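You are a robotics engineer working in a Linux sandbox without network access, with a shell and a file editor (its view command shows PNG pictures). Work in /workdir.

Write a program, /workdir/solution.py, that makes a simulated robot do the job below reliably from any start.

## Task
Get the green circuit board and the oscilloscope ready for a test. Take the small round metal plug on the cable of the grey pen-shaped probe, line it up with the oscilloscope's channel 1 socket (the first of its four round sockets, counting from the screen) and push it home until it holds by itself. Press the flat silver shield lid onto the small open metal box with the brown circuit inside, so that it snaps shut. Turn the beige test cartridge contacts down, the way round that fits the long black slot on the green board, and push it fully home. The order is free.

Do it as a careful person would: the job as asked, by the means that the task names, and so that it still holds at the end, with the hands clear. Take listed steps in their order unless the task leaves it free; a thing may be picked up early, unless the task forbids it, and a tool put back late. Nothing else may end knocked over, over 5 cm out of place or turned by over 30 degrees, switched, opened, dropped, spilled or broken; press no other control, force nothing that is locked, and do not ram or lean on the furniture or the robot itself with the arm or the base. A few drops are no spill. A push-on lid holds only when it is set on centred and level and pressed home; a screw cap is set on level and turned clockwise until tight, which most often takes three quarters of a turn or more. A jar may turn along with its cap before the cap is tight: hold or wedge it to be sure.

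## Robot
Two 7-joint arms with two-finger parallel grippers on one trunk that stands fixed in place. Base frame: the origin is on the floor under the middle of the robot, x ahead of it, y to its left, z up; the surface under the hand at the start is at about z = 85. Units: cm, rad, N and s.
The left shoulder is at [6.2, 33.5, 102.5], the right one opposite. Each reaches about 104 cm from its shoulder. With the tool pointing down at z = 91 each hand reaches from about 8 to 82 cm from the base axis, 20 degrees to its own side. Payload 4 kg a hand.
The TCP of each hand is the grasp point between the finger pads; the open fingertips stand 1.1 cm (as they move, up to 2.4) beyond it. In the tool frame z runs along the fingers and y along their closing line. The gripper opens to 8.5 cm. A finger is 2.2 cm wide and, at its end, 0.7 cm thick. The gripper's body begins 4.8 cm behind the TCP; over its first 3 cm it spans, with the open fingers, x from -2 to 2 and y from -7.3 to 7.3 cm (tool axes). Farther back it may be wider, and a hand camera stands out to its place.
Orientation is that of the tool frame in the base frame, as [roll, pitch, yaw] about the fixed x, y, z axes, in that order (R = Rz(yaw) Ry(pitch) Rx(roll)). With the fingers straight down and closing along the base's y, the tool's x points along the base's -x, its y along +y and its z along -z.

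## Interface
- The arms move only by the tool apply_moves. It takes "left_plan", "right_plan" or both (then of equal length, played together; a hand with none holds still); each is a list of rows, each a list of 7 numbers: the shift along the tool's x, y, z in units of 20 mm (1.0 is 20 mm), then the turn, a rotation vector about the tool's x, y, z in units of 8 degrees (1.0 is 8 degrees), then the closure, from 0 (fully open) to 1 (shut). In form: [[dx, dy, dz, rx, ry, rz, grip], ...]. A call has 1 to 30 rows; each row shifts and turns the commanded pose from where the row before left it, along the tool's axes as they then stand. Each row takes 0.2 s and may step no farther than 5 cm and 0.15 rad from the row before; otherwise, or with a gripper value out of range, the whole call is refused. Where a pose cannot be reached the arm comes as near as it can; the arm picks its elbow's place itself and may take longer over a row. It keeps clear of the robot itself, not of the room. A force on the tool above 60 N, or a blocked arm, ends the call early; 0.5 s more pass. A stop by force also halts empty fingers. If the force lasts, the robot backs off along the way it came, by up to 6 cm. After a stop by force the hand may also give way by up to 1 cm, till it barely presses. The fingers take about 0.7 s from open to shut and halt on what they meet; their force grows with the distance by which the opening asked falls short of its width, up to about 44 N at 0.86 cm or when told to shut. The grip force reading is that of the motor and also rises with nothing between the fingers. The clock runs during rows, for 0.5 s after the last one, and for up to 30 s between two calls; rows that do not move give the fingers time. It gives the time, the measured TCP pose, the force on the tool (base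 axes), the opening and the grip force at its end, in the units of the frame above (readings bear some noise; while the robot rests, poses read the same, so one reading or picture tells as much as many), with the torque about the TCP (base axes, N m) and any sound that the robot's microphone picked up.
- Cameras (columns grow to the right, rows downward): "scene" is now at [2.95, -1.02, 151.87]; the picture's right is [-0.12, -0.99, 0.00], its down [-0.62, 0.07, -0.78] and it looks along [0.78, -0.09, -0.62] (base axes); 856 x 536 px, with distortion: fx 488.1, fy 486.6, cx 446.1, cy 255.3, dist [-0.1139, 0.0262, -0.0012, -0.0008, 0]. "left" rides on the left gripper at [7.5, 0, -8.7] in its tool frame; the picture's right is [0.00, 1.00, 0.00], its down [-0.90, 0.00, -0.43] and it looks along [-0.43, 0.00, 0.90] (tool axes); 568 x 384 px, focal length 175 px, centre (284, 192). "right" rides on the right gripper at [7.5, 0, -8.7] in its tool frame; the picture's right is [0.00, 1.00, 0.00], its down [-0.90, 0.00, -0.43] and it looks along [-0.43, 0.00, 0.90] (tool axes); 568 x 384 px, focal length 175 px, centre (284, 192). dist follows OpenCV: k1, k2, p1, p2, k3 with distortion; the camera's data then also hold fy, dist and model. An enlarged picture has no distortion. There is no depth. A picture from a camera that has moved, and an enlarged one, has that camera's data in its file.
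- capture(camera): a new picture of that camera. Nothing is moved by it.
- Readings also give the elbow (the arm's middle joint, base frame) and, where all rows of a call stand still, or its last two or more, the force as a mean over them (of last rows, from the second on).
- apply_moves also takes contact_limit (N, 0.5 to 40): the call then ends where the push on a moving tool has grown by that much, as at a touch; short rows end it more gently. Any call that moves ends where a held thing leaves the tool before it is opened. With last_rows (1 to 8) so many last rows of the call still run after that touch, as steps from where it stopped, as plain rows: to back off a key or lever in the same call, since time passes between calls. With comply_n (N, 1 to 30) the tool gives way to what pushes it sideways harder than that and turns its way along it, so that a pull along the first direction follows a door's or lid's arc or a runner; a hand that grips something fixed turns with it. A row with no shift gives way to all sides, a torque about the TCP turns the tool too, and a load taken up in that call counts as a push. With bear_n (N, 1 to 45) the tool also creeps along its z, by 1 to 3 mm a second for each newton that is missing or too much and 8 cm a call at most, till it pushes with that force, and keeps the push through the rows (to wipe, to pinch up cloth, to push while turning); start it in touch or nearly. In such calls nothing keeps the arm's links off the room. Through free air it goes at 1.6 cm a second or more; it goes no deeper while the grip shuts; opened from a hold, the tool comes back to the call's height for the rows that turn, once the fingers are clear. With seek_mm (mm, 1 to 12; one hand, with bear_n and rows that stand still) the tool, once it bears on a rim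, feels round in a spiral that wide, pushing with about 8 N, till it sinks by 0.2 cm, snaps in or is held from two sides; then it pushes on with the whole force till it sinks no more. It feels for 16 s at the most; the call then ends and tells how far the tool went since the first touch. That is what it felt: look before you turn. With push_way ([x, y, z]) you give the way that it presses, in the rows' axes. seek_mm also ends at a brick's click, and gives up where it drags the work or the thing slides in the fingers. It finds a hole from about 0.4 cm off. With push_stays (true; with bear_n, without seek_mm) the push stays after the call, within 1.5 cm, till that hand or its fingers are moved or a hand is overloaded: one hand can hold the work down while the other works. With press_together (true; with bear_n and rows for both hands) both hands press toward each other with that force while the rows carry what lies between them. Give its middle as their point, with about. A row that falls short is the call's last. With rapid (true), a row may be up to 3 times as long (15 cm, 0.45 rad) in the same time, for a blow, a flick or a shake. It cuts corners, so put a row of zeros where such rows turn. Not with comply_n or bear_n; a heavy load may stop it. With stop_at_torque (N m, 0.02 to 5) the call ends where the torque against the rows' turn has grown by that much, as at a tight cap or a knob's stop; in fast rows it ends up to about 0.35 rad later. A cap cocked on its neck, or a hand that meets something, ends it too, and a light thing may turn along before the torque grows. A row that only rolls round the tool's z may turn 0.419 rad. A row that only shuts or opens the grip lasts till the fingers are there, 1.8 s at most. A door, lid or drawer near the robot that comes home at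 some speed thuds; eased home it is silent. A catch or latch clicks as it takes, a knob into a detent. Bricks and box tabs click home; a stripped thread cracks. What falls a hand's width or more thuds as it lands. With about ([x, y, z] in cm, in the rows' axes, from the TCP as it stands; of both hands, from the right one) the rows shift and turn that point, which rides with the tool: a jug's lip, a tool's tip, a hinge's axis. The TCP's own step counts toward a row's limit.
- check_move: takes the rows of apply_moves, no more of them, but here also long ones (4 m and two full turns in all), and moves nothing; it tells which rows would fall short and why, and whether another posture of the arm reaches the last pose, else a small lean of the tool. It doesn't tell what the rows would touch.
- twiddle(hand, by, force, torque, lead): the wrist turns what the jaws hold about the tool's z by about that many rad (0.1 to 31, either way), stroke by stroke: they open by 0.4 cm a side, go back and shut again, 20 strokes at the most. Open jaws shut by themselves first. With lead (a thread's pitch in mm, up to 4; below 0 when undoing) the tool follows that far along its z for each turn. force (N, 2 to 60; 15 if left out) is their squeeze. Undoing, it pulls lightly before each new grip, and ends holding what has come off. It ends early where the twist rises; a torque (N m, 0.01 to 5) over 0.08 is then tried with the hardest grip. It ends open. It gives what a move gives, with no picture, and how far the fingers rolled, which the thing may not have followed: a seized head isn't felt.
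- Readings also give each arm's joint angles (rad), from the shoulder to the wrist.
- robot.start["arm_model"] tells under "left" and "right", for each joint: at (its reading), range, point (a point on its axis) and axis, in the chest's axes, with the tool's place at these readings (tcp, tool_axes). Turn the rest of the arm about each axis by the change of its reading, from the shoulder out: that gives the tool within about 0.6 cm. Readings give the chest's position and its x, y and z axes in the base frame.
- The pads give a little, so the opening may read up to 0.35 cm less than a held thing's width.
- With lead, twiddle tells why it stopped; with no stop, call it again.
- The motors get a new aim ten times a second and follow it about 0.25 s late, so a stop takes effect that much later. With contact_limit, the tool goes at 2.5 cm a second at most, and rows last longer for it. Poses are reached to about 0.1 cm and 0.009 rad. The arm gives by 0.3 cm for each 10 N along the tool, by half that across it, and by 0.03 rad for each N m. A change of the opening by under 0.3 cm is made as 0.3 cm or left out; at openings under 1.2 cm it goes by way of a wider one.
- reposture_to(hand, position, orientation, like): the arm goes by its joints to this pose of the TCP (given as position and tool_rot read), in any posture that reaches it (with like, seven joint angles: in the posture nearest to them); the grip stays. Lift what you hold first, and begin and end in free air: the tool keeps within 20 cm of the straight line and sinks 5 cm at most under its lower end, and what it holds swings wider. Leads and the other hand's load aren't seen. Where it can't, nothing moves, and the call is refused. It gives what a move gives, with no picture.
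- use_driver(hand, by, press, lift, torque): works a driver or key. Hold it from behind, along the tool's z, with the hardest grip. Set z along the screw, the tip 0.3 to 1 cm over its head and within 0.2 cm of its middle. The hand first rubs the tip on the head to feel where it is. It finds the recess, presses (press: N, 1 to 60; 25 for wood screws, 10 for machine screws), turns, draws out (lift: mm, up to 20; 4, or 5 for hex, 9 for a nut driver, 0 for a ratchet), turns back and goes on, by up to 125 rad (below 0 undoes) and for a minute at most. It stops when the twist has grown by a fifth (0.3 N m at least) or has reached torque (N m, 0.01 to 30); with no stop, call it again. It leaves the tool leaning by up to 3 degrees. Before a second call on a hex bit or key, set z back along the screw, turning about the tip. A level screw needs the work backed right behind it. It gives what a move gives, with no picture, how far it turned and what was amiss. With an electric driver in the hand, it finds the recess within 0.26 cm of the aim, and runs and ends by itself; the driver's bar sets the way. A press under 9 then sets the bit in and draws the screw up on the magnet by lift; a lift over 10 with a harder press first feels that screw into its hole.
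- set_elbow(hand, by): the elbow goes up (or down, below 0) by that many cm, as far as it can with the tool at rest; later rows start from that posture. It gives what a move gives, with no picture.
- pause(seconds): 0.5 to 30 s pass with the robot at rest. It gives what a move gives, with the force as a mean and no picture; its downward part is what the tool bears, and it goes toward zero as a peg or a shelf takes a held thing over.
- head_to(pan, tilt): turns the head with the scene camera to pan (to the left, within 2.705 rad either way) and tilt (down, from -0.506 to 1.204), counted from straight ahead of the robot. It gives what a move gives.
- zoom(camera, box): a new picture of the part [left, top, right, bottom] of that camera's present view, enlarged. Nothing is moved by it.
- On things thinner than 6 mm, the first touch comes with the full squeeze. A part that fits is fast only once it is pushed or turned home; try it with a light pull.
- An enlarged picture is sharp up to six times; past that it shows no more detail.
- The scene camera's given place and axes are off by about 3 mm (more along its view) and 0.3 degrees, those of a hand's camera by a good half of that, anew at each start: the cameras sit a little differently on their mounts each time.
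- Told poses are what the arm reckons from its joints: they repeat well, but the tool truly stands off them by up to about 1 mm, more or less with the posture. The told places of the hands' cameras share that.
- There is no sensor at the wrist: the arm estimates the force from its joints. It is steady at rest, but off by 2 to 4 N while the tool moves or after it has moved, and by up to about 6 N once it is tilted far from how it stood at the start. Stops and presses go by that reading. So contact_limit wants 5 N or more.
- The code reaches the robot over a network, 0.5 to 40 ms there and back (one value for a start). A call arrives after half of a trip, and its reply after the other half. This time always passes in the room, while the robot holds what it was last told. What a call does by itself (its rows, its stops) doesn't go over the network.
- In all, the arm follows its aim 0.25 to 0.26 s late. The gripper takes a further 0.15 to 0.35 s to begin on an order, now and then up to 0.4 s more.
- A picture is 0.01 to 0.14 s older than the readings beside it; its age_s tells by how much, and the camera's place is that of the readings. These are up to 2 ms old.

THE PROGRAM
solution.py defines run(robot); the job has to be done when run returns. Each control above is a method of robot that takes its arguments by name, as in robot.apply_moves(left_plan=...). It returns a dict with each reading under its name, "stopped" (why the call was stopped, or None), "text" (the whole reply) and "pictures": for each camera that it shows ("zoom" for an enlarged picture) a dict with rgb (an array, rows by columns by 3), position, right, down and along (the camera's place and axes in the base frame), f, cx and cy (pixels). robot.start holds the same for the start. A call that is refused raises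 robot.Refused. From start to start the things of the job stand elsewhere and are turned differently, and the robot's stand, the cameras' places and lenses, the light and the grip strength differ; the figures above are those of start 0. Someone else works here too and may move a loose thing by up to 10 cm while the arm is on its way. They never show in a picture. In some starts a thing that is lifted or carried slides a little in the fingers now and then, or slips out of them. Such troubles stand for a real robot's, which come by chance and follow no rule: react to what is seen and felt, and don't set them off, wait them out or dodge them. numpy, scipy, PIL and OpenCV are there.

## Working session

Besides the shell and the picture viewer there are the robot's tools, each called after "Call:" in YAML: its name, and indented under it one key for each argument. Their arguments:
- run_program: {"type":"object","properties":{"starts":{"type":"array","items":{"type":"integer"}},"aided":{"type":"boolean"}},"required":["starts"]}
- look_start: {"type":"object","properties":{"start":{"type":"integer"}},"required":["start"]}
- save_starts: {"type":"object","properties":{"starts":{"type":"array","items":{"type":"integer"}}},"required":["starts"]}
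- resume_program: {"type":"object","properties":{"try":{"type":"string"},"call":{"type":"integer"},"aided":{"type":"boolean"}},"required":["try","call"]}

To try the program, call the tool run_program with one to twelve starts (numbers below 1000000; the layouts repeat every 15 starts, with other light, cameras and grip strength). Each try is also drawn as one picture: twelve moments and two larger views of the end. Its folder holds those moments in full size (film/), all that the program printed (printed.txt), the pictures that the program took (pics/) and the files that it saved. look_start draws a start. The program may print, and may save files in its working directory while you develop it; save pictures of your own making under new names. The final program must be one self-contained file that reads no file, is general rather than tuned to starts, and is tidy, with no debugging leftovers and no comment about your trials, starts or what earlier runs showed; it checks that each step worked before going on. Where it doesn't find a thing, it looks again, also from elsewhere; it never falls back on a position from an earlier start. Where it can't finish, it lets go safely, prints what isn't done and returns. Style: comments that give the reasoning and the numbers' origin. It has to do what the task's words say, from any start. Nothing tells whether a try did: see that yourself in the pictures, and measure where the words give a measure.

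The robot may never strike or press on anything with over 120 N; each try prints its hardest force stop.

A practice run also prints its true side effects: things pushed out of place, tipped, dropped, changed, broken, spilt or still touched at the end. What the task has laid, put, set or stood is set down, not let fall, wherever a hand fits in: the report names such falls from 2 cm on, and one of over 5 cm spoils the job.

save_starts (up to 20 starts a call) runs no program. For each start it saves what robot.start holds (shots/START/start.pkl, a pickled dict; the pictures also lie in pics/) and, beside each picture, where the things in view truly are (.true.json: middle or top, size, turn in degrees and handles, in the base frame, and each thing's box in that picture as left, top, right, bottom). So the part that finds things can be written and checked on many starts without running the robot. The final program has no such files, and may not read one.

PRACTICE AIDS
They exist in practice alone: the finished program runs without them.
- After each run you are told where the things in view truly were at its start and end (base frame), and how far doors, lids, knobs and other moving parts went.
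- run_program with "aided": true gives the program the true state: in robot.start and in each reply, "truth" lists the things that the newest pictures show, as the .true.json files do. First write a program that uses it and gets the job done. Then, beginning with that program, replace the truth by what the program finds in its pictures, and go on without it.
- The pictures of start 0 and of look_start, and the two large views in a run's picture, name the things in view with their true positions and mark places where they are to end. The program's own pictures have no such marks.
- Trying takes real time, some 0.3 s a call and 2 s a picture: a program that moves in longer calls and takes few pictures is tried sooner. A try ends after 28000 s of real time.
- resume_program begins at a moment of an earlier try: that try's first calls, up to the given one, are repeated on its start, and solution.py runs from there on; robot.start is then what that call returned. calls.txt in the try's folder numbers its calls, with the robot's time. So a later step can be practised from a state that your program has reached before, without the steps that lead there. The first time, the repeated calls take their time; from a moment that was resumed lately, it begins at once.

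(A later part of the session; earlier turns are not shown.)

View /workdir/view/m.png

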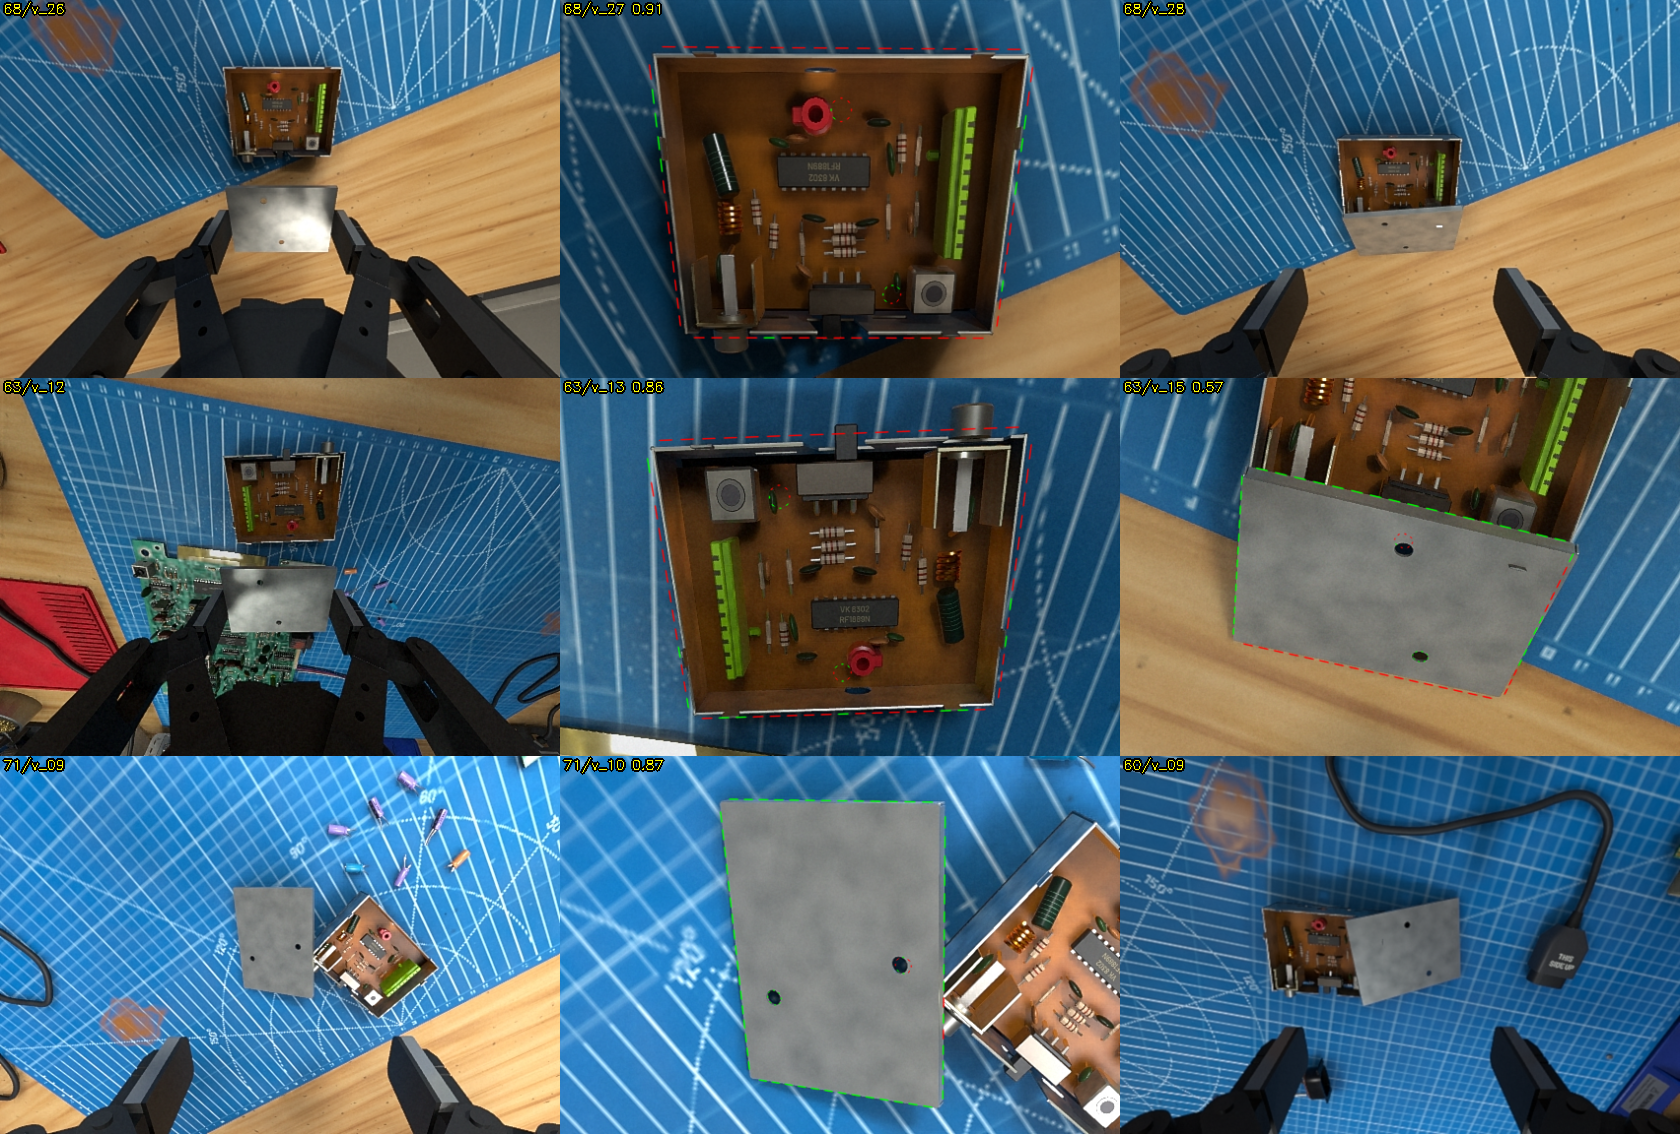

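```bash
cd /workdir; wc -l dev/*.py; cat dev/mk.sh; cat dev/p1_core.py
```

```text
   174 dev/base.py
    43 dev/c1.py
    59 dev/cal.py
   119 dev/dbg.py
    19 dev/e1.py
    25 dev/e10.py
    23 dev/e11.py
    18 dev/e12.py
    21 dev/e13.py
    37 dev/e2.py
    37 dev/e3.py
    35 dev/e4.py
    37 dev/e5.py
    20 dev/e6.py
    19 dev/e7.py
    12 dev/e8.py
    16 dev/e9.py
    15 dev/f1.py
    30 dev/f10.py
     4 dev/f11.py
    19 dev/f2.py
    31 dev/f3.py
    22 dev/f4.py
    16 dev/f5.py
    19 dev/f6.py
    15 dev/f7.py
    14 dev/f8.py
    11 dev/f9.py
     9 dev/g1.py
    19 dev/g2.py
    10 dev/g3.py
    26 dev/g4.py
     8 dev/g5.py
    13 dev/g6.py
    22 dev/h1.py
     5 dev/h10.py
    14 dev/h2.py
    13 dev/h3.py
    26 dev/h4.py
    14 dev/h5.py
    10 dev/h6.py
    19 dev/h7.py
    13 dev/h8.py
    14 dev/h9.py
    33 dev/inj.py
    33 dev/inj2.py
    28 dev/k1.py
    64 dev/lab.py
    29 dev/m0.py
    24 dev/m1.py
     9 dev/m2.py
    19 dev/m3.py
    14 dev/m4.py
    13 dev/m5.py
    13 dev/mont.py
   274 dev/p1_core.py
   269 dev/p1_core_v4.py
   332 dev/p2_vision.py
   313 dev/p2_vision_v4.py
   607 dev/p3_job.py
   408 dev/p3_job_v1.py
   414 dev/p3_job_v2.py
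   472 dev/p3_job_v3.py
   475 dev/p3_job_v4.py
   583 dev/p3_job_v5.py
  1148 dev/sol_022.py
     9 dev/sub.py
    14 dev/sv.py
     8 dev/t.py
    25 dev/t_post.py
    11 dev/vm.py
    35 dev/x1.py
  6821 total
#!/bin/sh
cd /workdir
if [ "$1" = final ]; then cat dev/p0_head.py dev/p1_core.py dev/p2_vision.py dev/p3_job.py > solution.py
else cat dev/p1_core.py dev/p2_vision.py dev/p3_job.py dev/dbg.py $@ > solution.py; fi
python3 -c "import ast;ast.parse(open('solution.py').read())" && wc -l solution.py
import contextlib
import itertools
import re

import cv2
import numpy as np
from scipy.ndimage import gaussian_filter1d, map_coordinates
from scipy.optimize import least_squares
from scipy.spatial.transform import Rotation

# ---------------------------------------------------------------------------
# Geometry. A pose is a 4 x 4 matrix; lengths are in cm, angles in degrees.
# ---------------------------------------------------------------------------

X, Y, Z = np.eye(3)
TABLE = 85.0   # the bench top, from the robot's description
MAT = 85.2     # the top of the cutting mat that lies on it
inv = np.linalg.inv
norm = np.linalg.norm


def shift(*by):
    pose = np.eye(4)
    pose[:3, 3] = np.hstack(by)
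    return pose


def turn(vector):
    pose = np.eye(4)
    pose[:3, :3] = cv2.Rodrigues(np.radians(np.asarray(vector, float)))[0]
    return pose


def axes(x, z):
    pose = np.eye(4)
    pose[:3, :3] = np.c_[x, np.cross(z, x), z]
    return pose


def place(pose):
    return pose[:3, 3].copy()


def carried(pose, points):
    return np.asarray(points, float) @ pose[:3, :3].T + pose[:3, 3]


def turn_between(a, b):
    """The rotation vector from pose a to pose b, in the axes of a."""
    return np.degrees(Rotation.from_matrix(a[:3, :3].T @ b[:3, :3]).as_rotvec())


def heading(vector):
    return np.degrees(np.arctan2(vector[1], vector[0]))


def wrapped(angle):
    return (angle + 180) % 360 - 180


def tool(yaw=0.0, tilt=0.0):
    """Fingers down, the camera on the side `yaw`, then leaning toward that side."""
    return turn(yaw * Z) @ axes(X, -Z) @ turn(tilt * Y)


# ---------------------------------------------------------------------------
# Pictures
# ---------------------------------------------------------------------------

class View:
    """An undistorted picture with the pose of its camera (right, down, along)."""

    def __init__(self, picture, pose=None):
        if pose is None:
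            pose = shift(picture["position"])
            pose[:3, :3] = np.c_[picture["right"], picture["down"], picture["along"]]
        self.pose = pose
        self.rgb = np.asarray(picture["rgb"], np.float32)
        self.hsv = cv2.cvtColor(cv2.GaussianBlur(self.rgb, (0, 0), 0.7) / 255, cv2.COLOR_RGB2HSV).clip(0, (360, 1, 1))
        self.f = picture["f"]
        self.centre = np.array([picture["cx"], picture["cy"]], float)

    def depth(self, points):
        return (points - self.pose[:3, 3]) @ self.pose[:3, 2]

    def pixels(self, points):
        """Array indices (column, row); the camera counts from the pixels' corners."""
        local = (points - self.pose[:3, 3]) @ self.pose[:3, :3]
        return self.centre - 0.5 + self.f * local[..., :2] / np.maximum(local[..., 2:], 0.1)

    def inset(self, pixels):
        """How many pixels inside the picture's border they lie; 0 outside it."""
        return np.minimum(pixels, np.array(self.rgb.shape[1::-1]) - 1 - pixels).min(-1).clip(0)


# ---------------------------------------------------------------------------
# The robot
# ---------------------------------------------------------------------------

OPEN = 8.53                          # the opening that the open gripper reads
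HAND_PICTURE = np.array([568, 384])  # the hand cameras, from the description
HAND_FOCAL = 175.0
HAND_CAMERA = shift(7.5, 0, -8.7) @ turn(-25.51 * Y) @ axes(Y, Z)
WRIST = 30.95                        # from the TCP back to the wrist's joint (arm model)
ARM = 73.4                           # from the shoulder to that joint, stretched


class Trouble(Exception):
    """A step did not go as it should."""


def fingertips(opening):
    """How far the tips stand beyond the TCP: they swing on 5.7 cm links."""
    return 1.15 + 5.26 * (np.sqrt(1 - (0.659 - (OPEN - opening) / 11.43) ** 2) - 0.752)


class Hand:
    """One arm. Rows count from the commanded pose, which `aim` keeps track of."""

    def __init__(self, rig, name, side):
        self.rig, self.name, self.side = rig, name, side
        self.shoulder = np.array([6.2, 33.5 * side, 102.5])
        self.camera = HAND_CAMERA
        self.aim = self.pose
        self.closure = 0.0
        self.load = None      # the part that it holds,
        self.grip = None      # that part's pose in the tool's frame,
        self.slipped = False  # and whether the robot has felt it leave

    def reading(self, what):
        return self.rig.readings[f"{self.name}_{what}"]

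    @property
    def pose(self):
        pose = shift(self.reading("position"))
        pose[:3, :3] = Rotation.from_euler("xyz", self.reading("tool_rot")).as_matrix()
        return pose

    @property
    def force(self):
        return np.array(self.reading("wrist_force"))

    @property
    def width(self):
        """How wide the load is between the pads."""
        return self.load.size[abs(self.grip[1, :3]).argmax()]

    def swing_and_yaw(self, pose):
        """Split an orientation into a lean from straight down and a yaw.

        The last joint is mid-range when the camera faces away from the shoulder
        and ends short of half a turn either way, so the yaw counts from there.
        """
        axis = np.cross(-Z, pose[:3, 2])
        swing = axis / max(norm(axis), 1e-9) * np.degrees(np.arctan2(norm(axis), -pose[2, 2]))
        outward = heading(place(pose) - self.shoulder)
        twist = wrapped(heading((turn(-swing) @ pose)[:3, 0]) - outward)
        return swing, outward + twist, twist

    def stretch(self, pose):
        return norm(carried(pose, -WRIST * Z) - self.shoulder)

    def strain(self, pose):
        """Under 1 where the arm has the pose well in reach, and less in the middle."""
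        return max(abs(self.stretch(pose) - 50) / (ARM - 0.5 - 50), abs(self.swing_and_yaw(pose)[2]) / 175)

    def first_in_reach(self, choices, pose_for=np.asarray):
        """The first choice whose pose leaves the arm some room, else the least strained."""
        return min(choices, key=lambda choice: max(self.strain(pose_for(choice)), 0.93))

    def rows_to(self, goal, step):
        """Rows along a straight line that never wind the wrist past its end."""
        start, end = (np.hstack([*self.swing_and_yaw(pose)[:2], place(pose)])
                      for pose in (self.aim, goal))

        def path(count):
            mixes = np.linspace(start, end, count + 1)
            return [shift(mix[4:]) @ turn(mix[:3]) @ tool(mix[3]) for mix in mixes]

        trial = path(10)
        angle = 10 * max(norm(turn_between(a, b)) for a, b in zip(trial, trial[1:]))
        # 7.5 degrees a row keeps under the limit of 0.15 rad.
        poses = path(int(max(norm(end[4:] - start[4:]) / step, angle / 7.5)) + 1)
        return [[*place(inv(a) @ b) / 2, *turn_between(a, b) / 8, self.closure]
                for a, b in zip(poses, poses[1:])]

    def play(self, rows, **options):
        """Run the rows; tell why they were stopped, or None."""
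        for first in range(0, len(rows), 30):
            plan = {f"{self.name}_plan": np.array(rows[first:first + 30], float).tolist()}
            stopped = self.rig.call("apply_moves", **plan, **options)["stopped"]
            if stopped:
                self.aim = self.pose
                self.slipped |= "left the tool" in stopped
                return stopped
        return None

    def rest(self, count=1):
        return [[0, 0, 0, 0, 0, 0, self.closure]] * count

    def push_to(self, goal, step=0.2, **options):
        """Command a pose that the tool may not get to, as when it presses."""
        rows = self.rows_to(goal, step) + self.rest()
        self.aim = goal
        return self.play(rows, **options)

    def move(self, goal, step=4.0, **options):
        """Move through free air.

        What is left between the aim and the tool is partly the joints' friction
        (under 1 mm) and partly an error in the tracked aim, so the aim takes over
        most of it, and all of a gap that friction cannot explain.
        """
        stopped = self.push_to(goal, step, **options)
        gap, twist = place(inv(self.aim) @ self.pose), turn_between(self.aim, self.pose)
        share = 0.6 if norm(gap) < 0.25 else 1.0
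        self.aim = self.aim @ shift(share * gap) @ turn(share * twist)
        return stopped

    def open_to(self, opening):
        self.closure = float(np.clip(1 - opening / OPEN, 0, 1))
        self.play(self.rest())

    def look(self, points, margin):
        """An enlarged picture that holds some points, with `margin` cm round them."""
        pose = self.pose @ self.camera
        local = carried(inv(pose), points)
        scale = HAND_FOCAL / np.maximum(local[:, 2:], 1)
        low, high = ((local[:, :2] - margin) * scale).min(0), ((local[:, :2] + margin) * scale).max(0)
        half = HAND_PICTURE / 2 * np.clip(max((high - low) / HAND_PICTURE), 1 / 6, 1)
        centre = np.clip((HAND_PICTURE + low + high) / 2, half, HAND_PICTURE - half)
        return View(self.rig.zoom(self.name, centre, half), pose)

    def look_at(self, outline, pose, margin):
        """An enlarged picture of the edges that show on a part."""
        pieces = np.array(outline(place(inv(pose) @ self.pose @ self.camera)), float)
        return self.look(carried(pose, pieces[:, :3]), margin)


class Rig:
    """The robot with its latest readings."""

    def __init__(self, robot):
        self.robot = robot
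        self.readings = robot.start
        self.snapped = False   # a catch snaps as it takes, and pops as it lets go
        head = robot.start["pictures"]["scene"]
        self.head_place = np.array(head["position"])
        self.head_centre = np.array([head["cx"], head["cy"]])
        self.head_half = np.array(head["rgb"].shape[1::-1]) / 2
        self.head_focal = head["f"]
        self.left, self.right = Hand(self, "left", 1), Hand(self, "right", -1)

    def call(self, control, **arguments):
        try:
            self.readings = getattr(self.robot, control)(**arguments)
        except self.robot.Refused as refusal:
            raise Trouble(f"a call was refused: {refusal}") from refusal
        for sounds in re.findall(r"heard:(.*)", self.readings["text"]):
            for sound in re.findall(r"snap|click|pop", sounds):
                self.snapped = sound != "pop"
        return self.readings

    def zoom(self, camera, centre, half):
        box = [int(round(value)) for value in (*(centre - half), *(centre + half))]
        return self.robot.zoom(camera=camera, box=box)["pictures"]["zoom"]

    def look(self, point, span):
        """Turn the head to a point; an enlarged picture about `span` cm high."""
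        way = point - self.head_place
        self.call("head_to", pan=float(np.arctan2(way[1], way[0])),
                  tilt=float(min(np.arctan2(-way[2], norm(way[:2])), 1.2)))
        half = self.head_half * np.clip(self.head_focal * span / 2 / norm(way) / self.head_half[1], 1 / 6, 0.85)
        return View(self.zoom("scene", self.head_centre, half))
```

```bash
cd /workdir; cat dev/p2_vision.py | head -420
```

```text
# ---------------------------------------------------------------------------
# Measuring: a part's edges are fitted to a picture
# ---------------------------------------------------------------------------
# An edge is a list of short pieces. A piece holds its middle, half its run, the
# side on which its colour mix is higher, that mix of red, green and blue, and
# whether it is a thin bright line instead of a step. ANY takes whatever contrast.

LIGHT, DARK = np.full(3, 1 / 3), np.full(3, -1 / 3)
RED, BLUE, WARM, GREEN, ANY = (1, 0, 0), (0, 0, 1), (1, 0, -1), (-1, 1, 0), (0, 0, 0)


def edge(start, end, higher, mix, thin=False, piece=0.4):
    start, end = np.array(start, float), np.array(end, float)
    count = max(1, round(norm(end - start) / piece))
    half = (end - start) / count / 2
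    return [[*(start + (2 * i + 1) * half), *half, *higher, *mix, thin] for i in range(count)]


def rectangle(centre, size, sign, mix, thin=False, corner=0.2):
    """A level rectangle without its corners; sign 1 where the inside is higher."""
    pieces = []
    for out, along in ((X, Y), (-X, Y), (Y, X), (-Y, X)):
        middle = np.array(centre) + out * np.r_[size, 0] / 2
        run = along * (np.r_[size, 0] / 2 - corner)
        pieces += edge(middle - run, middle + run, -sign * out, mix, thin)
    return pieces


def circle(centre, radius, sign, mix, thin=False, plane=(X, Y), angles=range(0, 360, 45)):
    pieces = []
    for angle in np.radians(angles):
        out = np.cos(angle) * plane[0] + np.sin(angle) * plane[1]
        along = np.cos(angle) * plane[1] - np.sin(angle) * plane[0]
        pieces.append([*(centre + radius * out), *(0.15 * radius * along), *(-sign * out), *mix, thin])
    return pieces


def rod(eye, start, end, radius, sign, mix, facing=(), taper=0.0, piece=0.4):
    """The two outlines of a round rod, or those whose normals lean every way of `facing`."""
    along = (end - start) / norm(end - start)
    toward = np.cross(np.cross(along, eye - start), along)
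    cosine = min(radius / norm(toward), 1)
    toward /= norm(toward)
    pieces = []
    for side in (1, -1):
        out = cosine * toward + side * np.sqrt(1 - cosine ** 2) * np.cross(along, toward)
        if all(out @ way > 0 for way in facing):
            pieces += edge(start + radius * out, end + (radius - taper) * out, -sign * out, mix, piece=piece)
    return pieces


def block(eye, size, radius, lengths):
    """The outline of a block whose edges are rounded, so each is a quarter of a rod.

    `lengths` are those of the pieces along x, y and z.
    """
    core = np.array(size) / 2 - radius
    pieces = []
    for along, piece in zip((X, Y, Z), lengths):
        first = np.roll(along, 1)
        for facing in itertools.product((first, -first), (np.roll(first, 1), -np.roll(first, 1))):
            middle = sum(facing) * core
            pieces += rod(eye, middle - along * core, middle + along * core, radius, 1, ANY, facing, piece=piece)
    return pieces


def trace(view, pose, pieces, reach):
    """Look across each piece, up to `reach` cm, for its edge.

    Gives the pieces' normals in the picture, the places found and their contrast.
    """
    middles = carried(pose, pieces[:, :3])
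    at = view.pixels(middles)
    run = view.pixels(carried(pose, pieces[:, :3] + pieces[:, 3:6])) - at
    higher = view.pixels(carried(pose, pieces[:, :3] + 0.01 * pieces[:, 6:9])) - at
    normal = run[:, ::-1] * [1, -1] / norm(run, axis=1, keepdims=True)
    normal *= np.sign((normal * higher).sum(1, keepdims=True))
    reach = max(reach * view.f / view.depth(middles).mean(), 2.0)
    across = np.arange(-int(2 * reach) - 10, int(2 * reach) + 11) / 2
    grid = (at[:, None, None] + across[:, None, None] * normal[:, None, None]
            + np.linspace(-1, 1, 9)[:, None] * run[:, None, None])
    colours = np.stack([map_coordinates(view.rgb[..., c], grid.T[::-1], order=1, mode="nearest").T.mean(2)
                        for c in range(3)], -1)
    slope = 2 * gaussian_filter1d(colours, 2.0, axis=1, order=1)
    crest = -5 * gaussian_filter1d(colours, 2.5, axis=1, order=2)
    mix = pieces[:, None, 9:12]
    answer = (np.where(pieces[:, 12, None, None] > 0, crest, slope) * mix).sum(2)
    answer = np.where(mix.any(2), answer, norm(slope, axis=2) / 1.7)
    peaks = (answer >= np.roll(answer, 1, 1)) & (answer > np.roll(answer, -1, 1)) & (abs(across) <= reach)
    best = np.where(peaks, answer * (1 - 0.6 * (across / reach) ** 2), -1).argmax(1).clip(1, len(across) - 2)
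    rows = np.arange(len(pieces))
    before, top, after = (answer[rows, best + i] for i in (-1, 0, 1))
    offset = across[best] + 0.25 * (before - after) / np.minimum(before - 2 * top + after, -1e-6)
    found = peaks[rows, best] & (top > 1.5) & (view.inset(at) > 5)   # 1.5 grey levels a pixel tops the grain
    return normal[found], (at + offset[:, None] * normal)[found], found


def fit(view, outline, guess, slack, reach=0.3, frame=None):
    """The pose that lays a part's edges on the picture's, and the share that match.

    `outline` gives the edges that show from a place in the part's own frame.
    `slack` tells how far the guess may be off along and about each of its own
    axes, or those of `frame`.
    """
    frame = guess if frame is None else frame
    local = inv(frame) @ guess

    def moved(change):
        return frame @ shift(change[:3]) @ turn(change[3:]) @ local

    def misses(change):
        points = carried(moved(change), pieces[found, :3])
        return ((view.pixels(points) - seen) * normal).sum(1) * view.depth(points) / view.f

    def costs(change):
        # Wrong edges count ever less the farther off they are.
        errors = misses(change) / (reach / 2.5)
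        return np.r_[errors / np.sqrt(1 + errors ** 2), 0.3 * change / slack]

    change = np.zeros(6)
    for reach in np.geomspace(reach, 0.04, 5):
        pieces = np.array(outline(carried(inv(moved(change)), place(view.pose))), float)
        normal, seen, found = trace(view, moved(change), pieces, reach)
        change = least_squares(costs, change, x_scale=[1, 1, 1, 20, 20, 20], method="lm").x
    return moved(change), np.sum(abs(misses(change)) < 0.03) / len(pieces)


# The parts' edges. All sizes were measured from close pictures of the parts.

def finger_edges(eye):
    """The open pads against the bench, in the tool's frame."""
    pieces = []
    for side in (Y, -Y):
        face = side * OPEN / 2
        pieces += edge(face + (-1.11, 0, -2.4), face + (-1.11, 0, 0.4), -X, RED)
        pieces += edge(face + (-0.6, 0, 1.14), face + (0.6, 0, 1.14), Z, RED, piece=0.2)
        for corner, out, mix in (((1.0, 0, 0.92), Z, WARM), ((-1.11, 0, -2.59), -Z, RED)):
            pieces += edge(face + corner + 0.05 * side, face + corner + 0.45 * side, out, mix, piece=0.1)
    return pieces


def lid_edges(eye):
    """From the middle of the top face, x along the length; two holes tell its ends apart."""
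    return (rectangle((0, 0, 0), LID.size[:2], 1, RED)
            + circle((1.19, -1.8, 0), 0.2, -1, RED) + circle((0, 1.8, 0), 0.2, -1, RED))


def box_edges(eye):
    """From the middle of the bright rim, x toward the lime connector."""
    return rectangle((0, 0, 0), (7.11, 5.37), 1, LIGHT, thin=True)


def cartridge_edges(eye):
    """From the middle of the body, x away from the contacts, z out of the label."""
    if abs(eye[2]) < 3:
        # Edge-on, only the two ends and the crease between them tell where it is: many pieces there.
        crease = np.array([2.815, 3.553 * np.sign(eye[1]), 0])
        return (block(eye, CARTRIDGE.size, 0.22, (0.6, 0.6, 0.1))
                + edge(crease - 0.4 * Z, crease + 0.4 * Z, X, ANY, piece=0.08))
    pieces = block(eye, CARTRIDGE.size, 0.22, (0.4, 0.4, 0.4))
    if eye[2] > 0:   # the label's face shows
        pieces += rectangle((0.81, 0, 0.7), (1.38, 5.18), -1, LIGHT)
        pieces += rectangle((-1.5, 0, 0.7), (2.0, 6.0), 1, BLUE)
    return pieces


def slot_edges(eye):
    """From the middle of the mouth, y along it, x away from the gold edge.

    A chip's dot and end, a hole and two wires beside it tell how far off it is.
    """
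    pieces = (circle((-2.165, 1.327, -1.06), 0.157, 1, LIGHT) + circle((1.817, 0, -1.47), 0.296, -1, LIGHT)
              + edge((-2.4, -2.515, -1.06), (-1.5, -2.51, -1.06), -Y, GREEN, piece=0.3)
              + edge((3.11, -0.3, -1.35), (3.1, 0.6, -1.35), X, LIGHT, thin=True, piece=0.3)
              + edge((3.555, 0.05, -1.35), (3.53, 0.95, -1.35), X, LIGHT, thin=True, piece=0.3))
    for side in (X, -X):
        pieces += edge(0.44 * side - 2.2 * Y, 0.44 * side + 2.2 * Y, side, GREEN)
    for end in (Y, -Y):   # the ears with their brass eyelets, unless the housing hides them
        if 2.2 - eye @ end < 0.4 * eye[2]:
            rim = 2.99 * end - (1.53 if eye @ end > 3 else 0.65) * Z
            pieces += circle(2.678 * end - 0.65 * Z, 0.166, 1, RED, thin=True)
            pieces += edge(rim - 0.3 * X, rim + 0.3 * X, end, GREEN, piece=0.2)
    return pieces


def socket_edges(eye):
    """From the mouth of socket 1, x into the panel: insulators, tubes and coloured rings."""
    pieces = []
    for mouth in np.arange(4)[:, None] * (0, -3.4, 0.046):
        pieces += circle(mouth, 0.23, 1, LIGHT, plane=(Y, Z))
        pieces += rod(eye, mouth + 0.1 * X, mouth + 0.9 * X, 0.483, 1, ANY)
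        pieces += circle(mouth + 1.55 * X, 0.854, 1, ANY, plane=(Y, Z), angles=range(0, 181, 20))
    return pieces


def plug_edges(eye):
    """From the middle of the dark body, x toward the metal barrel with its groove.

    The pads hide the body's sides. The sleeve's taper tells how far off the plug is.
    """
    return (rod(eye, 1.5 * X, 2.9 * X, 0.71, 1, ANY)
            + circle(2.97 * X, 0.71, 1, ANY, plane=(Y, Z), angles=range(30, 151, 15))
            + circle(1.656 * X, 0.71, 1, DARK, thin=True, plane=(Y, Z), angles=range(45, 136, 15))
            + edge((1.345, -0.6, 0.7), (1.345, 0.6, 0.7), X, LIGHT)
            + rod(eye, -1.7 * X, -2.5 * X, 0.348, 1, DARK, taper=0.125, piece=0.2))


# ---------------------------------------------------------------------------
# Finding: a part's coloured patches are searched for in the bench's plane
# ---------------------------------------------------------------------------

def colour(hue=(0, 360), saturation=(0, 1), value=(0, 1), wanted=True):
    """A test on an HSV picture. The ranges leave room for light and colour cast."""
    def test(hsv):
        inside = (hsv[..., 0] - hue[0]) % 360 <= hue[1] - hue[0]
        for channel, (low, high) in ((1, saturation), (2, value)):
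            inside &= (low <= hsv[..., channel]) & (hsv[..., channel] <= high)
        return (inside == wanted).astype(np.float32)
    return test


def border(size, height, test):
    """Four patches just outside a level rectangle."""
    x, y = np.array(size) / 2 + 0.3
    return [(test, (side * x, 0, height), (0.5, size[1])) for side in (1, -1)] + [
        (test, (0, side * y, height), (size[0], 0.5)) for side in (1, -1)]


def search(views, patches, height, centre, reach, step, yaws, passed=()):
    """The best pose of a part that lies level at some height, and its score.

    The score is the geometric mean of how much of each patch has its colour, so
    a thing has to show them all. Places in `passed` are left out.
    """
    radius = int(max(norm(np.abs(at[:2]) + np.array(size) / 2) for _, at, size in patches) / step) + 1
    near = step * np.stack(np.mgrid[-radius:radius + 1, -radius:radius + 1], -1)
    counts = (np.array(reach) / step).astype(int) + radius
    cells = np.array(centre)[:2] + step * np.stack(np.mgrid[-counts[0]:counts[0] + 1, -counts[1]:counts[1] + 1], -1)
    maps = []
    for test, at, _ in patches:
        points = np.dstack([cells, np.full(cells.shape[:2], height + at[2])])
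        shown = weights = 0
        for view in views:
            pixels = view.pixels(points).astype(np.float32)
            blur = 0.4 * step * view.f / (view.pose[2, 3] - height + 5)
            mask = cv2.GaussianBlur(test(view.hsv), (0, 0), blur)
            weight = view.inset(pixels) ** 2   # pictures darken toward their borders
            shown = shown + weight * cv2.remap(mask, pixels, None, cv2.INTER_LINEAR)
            weights = weights + weight
        maps.append((shown / np.maximum(weights, 1)).astype(np.float32))
    cells = cells[radius:-radius, radius:-radius]
    allowed = np.all([norm(cells - spot[:2], axis=2) > 3 for spot in passed], axis=0)
    best = (-1, None)
    for yaw in yaws:
        local = near @ turn(yaw * Z)[:2, :2]
        score = 0
        for shown, (_, at, size) in zip(maps, patches):
            patch = np.clip((np.array(size) / 2 - abs(local - at[:2])) / step + 0.5, 0, 1).prod(2)
            share = cv2.matchTemplate(shown, (patch / patch.sum()).astype(np.float32), cv2.TM_CCORR)
            score = score + np.log(np.maximum(share, 0.01)) / len(maps)
        score = np.exp(score) * allowed
        cell = np.unravel_index(score.argmax(), score.shape)
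        if score[cell] > best[0]:
            best = (score[cell], shift(cells[cell], height) @ turn(yaw * Z))
    return best[::-1]


def locate(views, part, centre, reach, fallen, passed=()):
    """Search coarsely at every heading, then finely; None if nothing looks like the part.

    One that has fallen may lie on its face or on other things, which are up to
    2.2 cm high, and may look foreshortened.
    """
    found = []
    for roll, patches in ((0, part.patches), (180, fallen and part.back)):
        for height in part.height + np.array([0, 1.1, 2.2] if fallen else [0]) if patches else ():
            pose, _ = search(views, patches, height, centre, reach, 0.3, range(0, 360, 10), passed)
            yaws = heading(pose[:, 0]) + np.arange(-10, 11, 2)
            pose, score = search(views, patches, height, place(pose), (0.8, 0.8), 0.1, yaws)
            found.append((score, pose @ turn(roll * X)))
    score, pose = max(found, key=lambda f: f[0])
    return pose if score >= part.least - 0.12 * fallen else None


class Part:
    def __init__(self, name, edges, size, height, least, patches, back=None):
        self.name, self.edges = name, edges
        self.size = size         # along the axes of its frame, if a hand is to take it
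        self.height = height     # of its frame when it rests on the bench
        self.least = least       # the lowest score of its patches that counts as found
        self.patches = patches   # colour test, middle, size
        self.back = back         # its patches when it lies on its face


GREY = colour(saturation=(0, 0.27), value=(0.3, 1))
STEEL = colour(saturation=(0, 0.27), value=(0.2, 1))
COLOURED = colour(saturation=(0.27, 1))
SLATE = colour(saturation=(0, 0.25), value=(0, 0.45))
BROWN, NOT_BROWN = (colour((10, 45), (0.6, 1), (0, 0.6), wanted=w) for w in (True, False))
LACQUER, NOT_LACQUER = (colour((130, 180), (0.25, 1), (0.25, 1), wanted=w) for w in (True, False))
BENCH = colour((15, 215), (0.3, 1))   # wood or mat
BLACK = colour(value=(0, 0.22))
BEIGE = colour((28, 60), (0.2, 0.47), (0.3, 1))
SCARLET = colour((-15, 12), (0.35, 1), (0.15, 1))
LIME = colour((60, 110), (0.35, 1), (0.15, 1))
TONGUE = (colour((35, 170), (0.25, 1)), (-3.7, 0, 0.1), (1.1, 3.3))   # the cartridge's contacts

LID = Part("lid", lid_edges, (7.36, 5.62, 0.4), 85.6, 0.8, [
    *[(STEEL, (x, y, 0), (3.5, 2.65)) for x in (-1.8, 1.8) for y in (-1.38, 1.38)],
    *border((7.5, 5.7), 0, COLOURED)])
BOX = Part("box", box_edges, None, 87.39, 0.62, [
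    (BROWN, (0, 0, 0), (7.0, 5.2)), (LIME, (2.57, 0.45, -0.5), (0.45, 3.0)),
    (SCARLET, (-0.52, 1.78, -0.7), (0.7, 0.7)), *border((7.2, 5.4), 0, NOT_BROWN)])
CARTRIDGE = Part("cartridge", cartridge_edges, (5.8, 7.2, 1.4), 85.9, 0.7, [
    (BEIGE, (2.2, 0, 0.7), (1.3, 7.0)), (BLACK, (0.8, 0, 0.7), (1.4, 5.2)),
    (GREY, (-1.5, 0, 0.7), (2.0, 6.0)), TONGUE], [
    *[(BEIGE, (x, y, 0.7), (2.7, 3.4)) for x in (-1.4, 1.4) for y in (-1.75, 1.75)], TONGUE])
SLOT = Part("slot", slot_edges, None, 87.17, 0.68, [
    (NOT_LACQUER, (0, 0, -0.3), (0.9, 5.8)), (colour(value=(0, 0.5)), (0, 0, 0), (0.9, 4.4)),
    (SLATE, (-2.1, 0, -1.05), (1.5, 5.0)), (colour((35, 65), (0.25, 0.7), (0.3, 1)), (-5.25, 0, -1.5), (1.1, 7.2)),
    (LACQUER, (-3.8, 0, -1.5), (1.6, 5.0)), (LACQUER, (2.6, 0.5, -1.5), (2.0, 4.0))])
SOCKET = Part("socket", socket_edges, None, 88.25, 0.33, [
    (colour((12, 35), (0.35, 1), (0.2, 1)), (1.4, 0, 0.6), (0.5, 1.2)), (SCARLET, (1.4, -6.8, 0.7), (0.5, 1.2)),
    (colour((70, 130), (0.2, 1)), (1.4, -10.2, 0.7), (0.5, 1.2)),
    (colour(value=(0, 0.33)), (1.2, 4, 4.5), (1.0, 6.0)), (GREY, (1.2, -5, 2.2), (0.8, 10.0))])
PLUG = Part("plug", plug_edges, (2.7, 1.48, 1.48), 85.73, 0.82, [
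    (SLATE, (0, 0, 0.6), (2.7, 1.4)), (colour(saturation=(0, 0.42), value=(0.2, 1)), (2.2, 0, 0.5), (1.4, 1.3)),
    (colour(value=(0, 0.3)), (-2.0, 0, 0), (1.2, 0.5)), (BENCH, (3.6, 0, 0.5), (0.7, 1.4)),
    *[(BENCH, (x, side * y, z), (length, 0.4))
      for side in (1, -1) for x, y, z, length in ((1.5, 1.2, 0.6, 3.0), (-3.8, 0.55, -0.3, 1.6))]])
```

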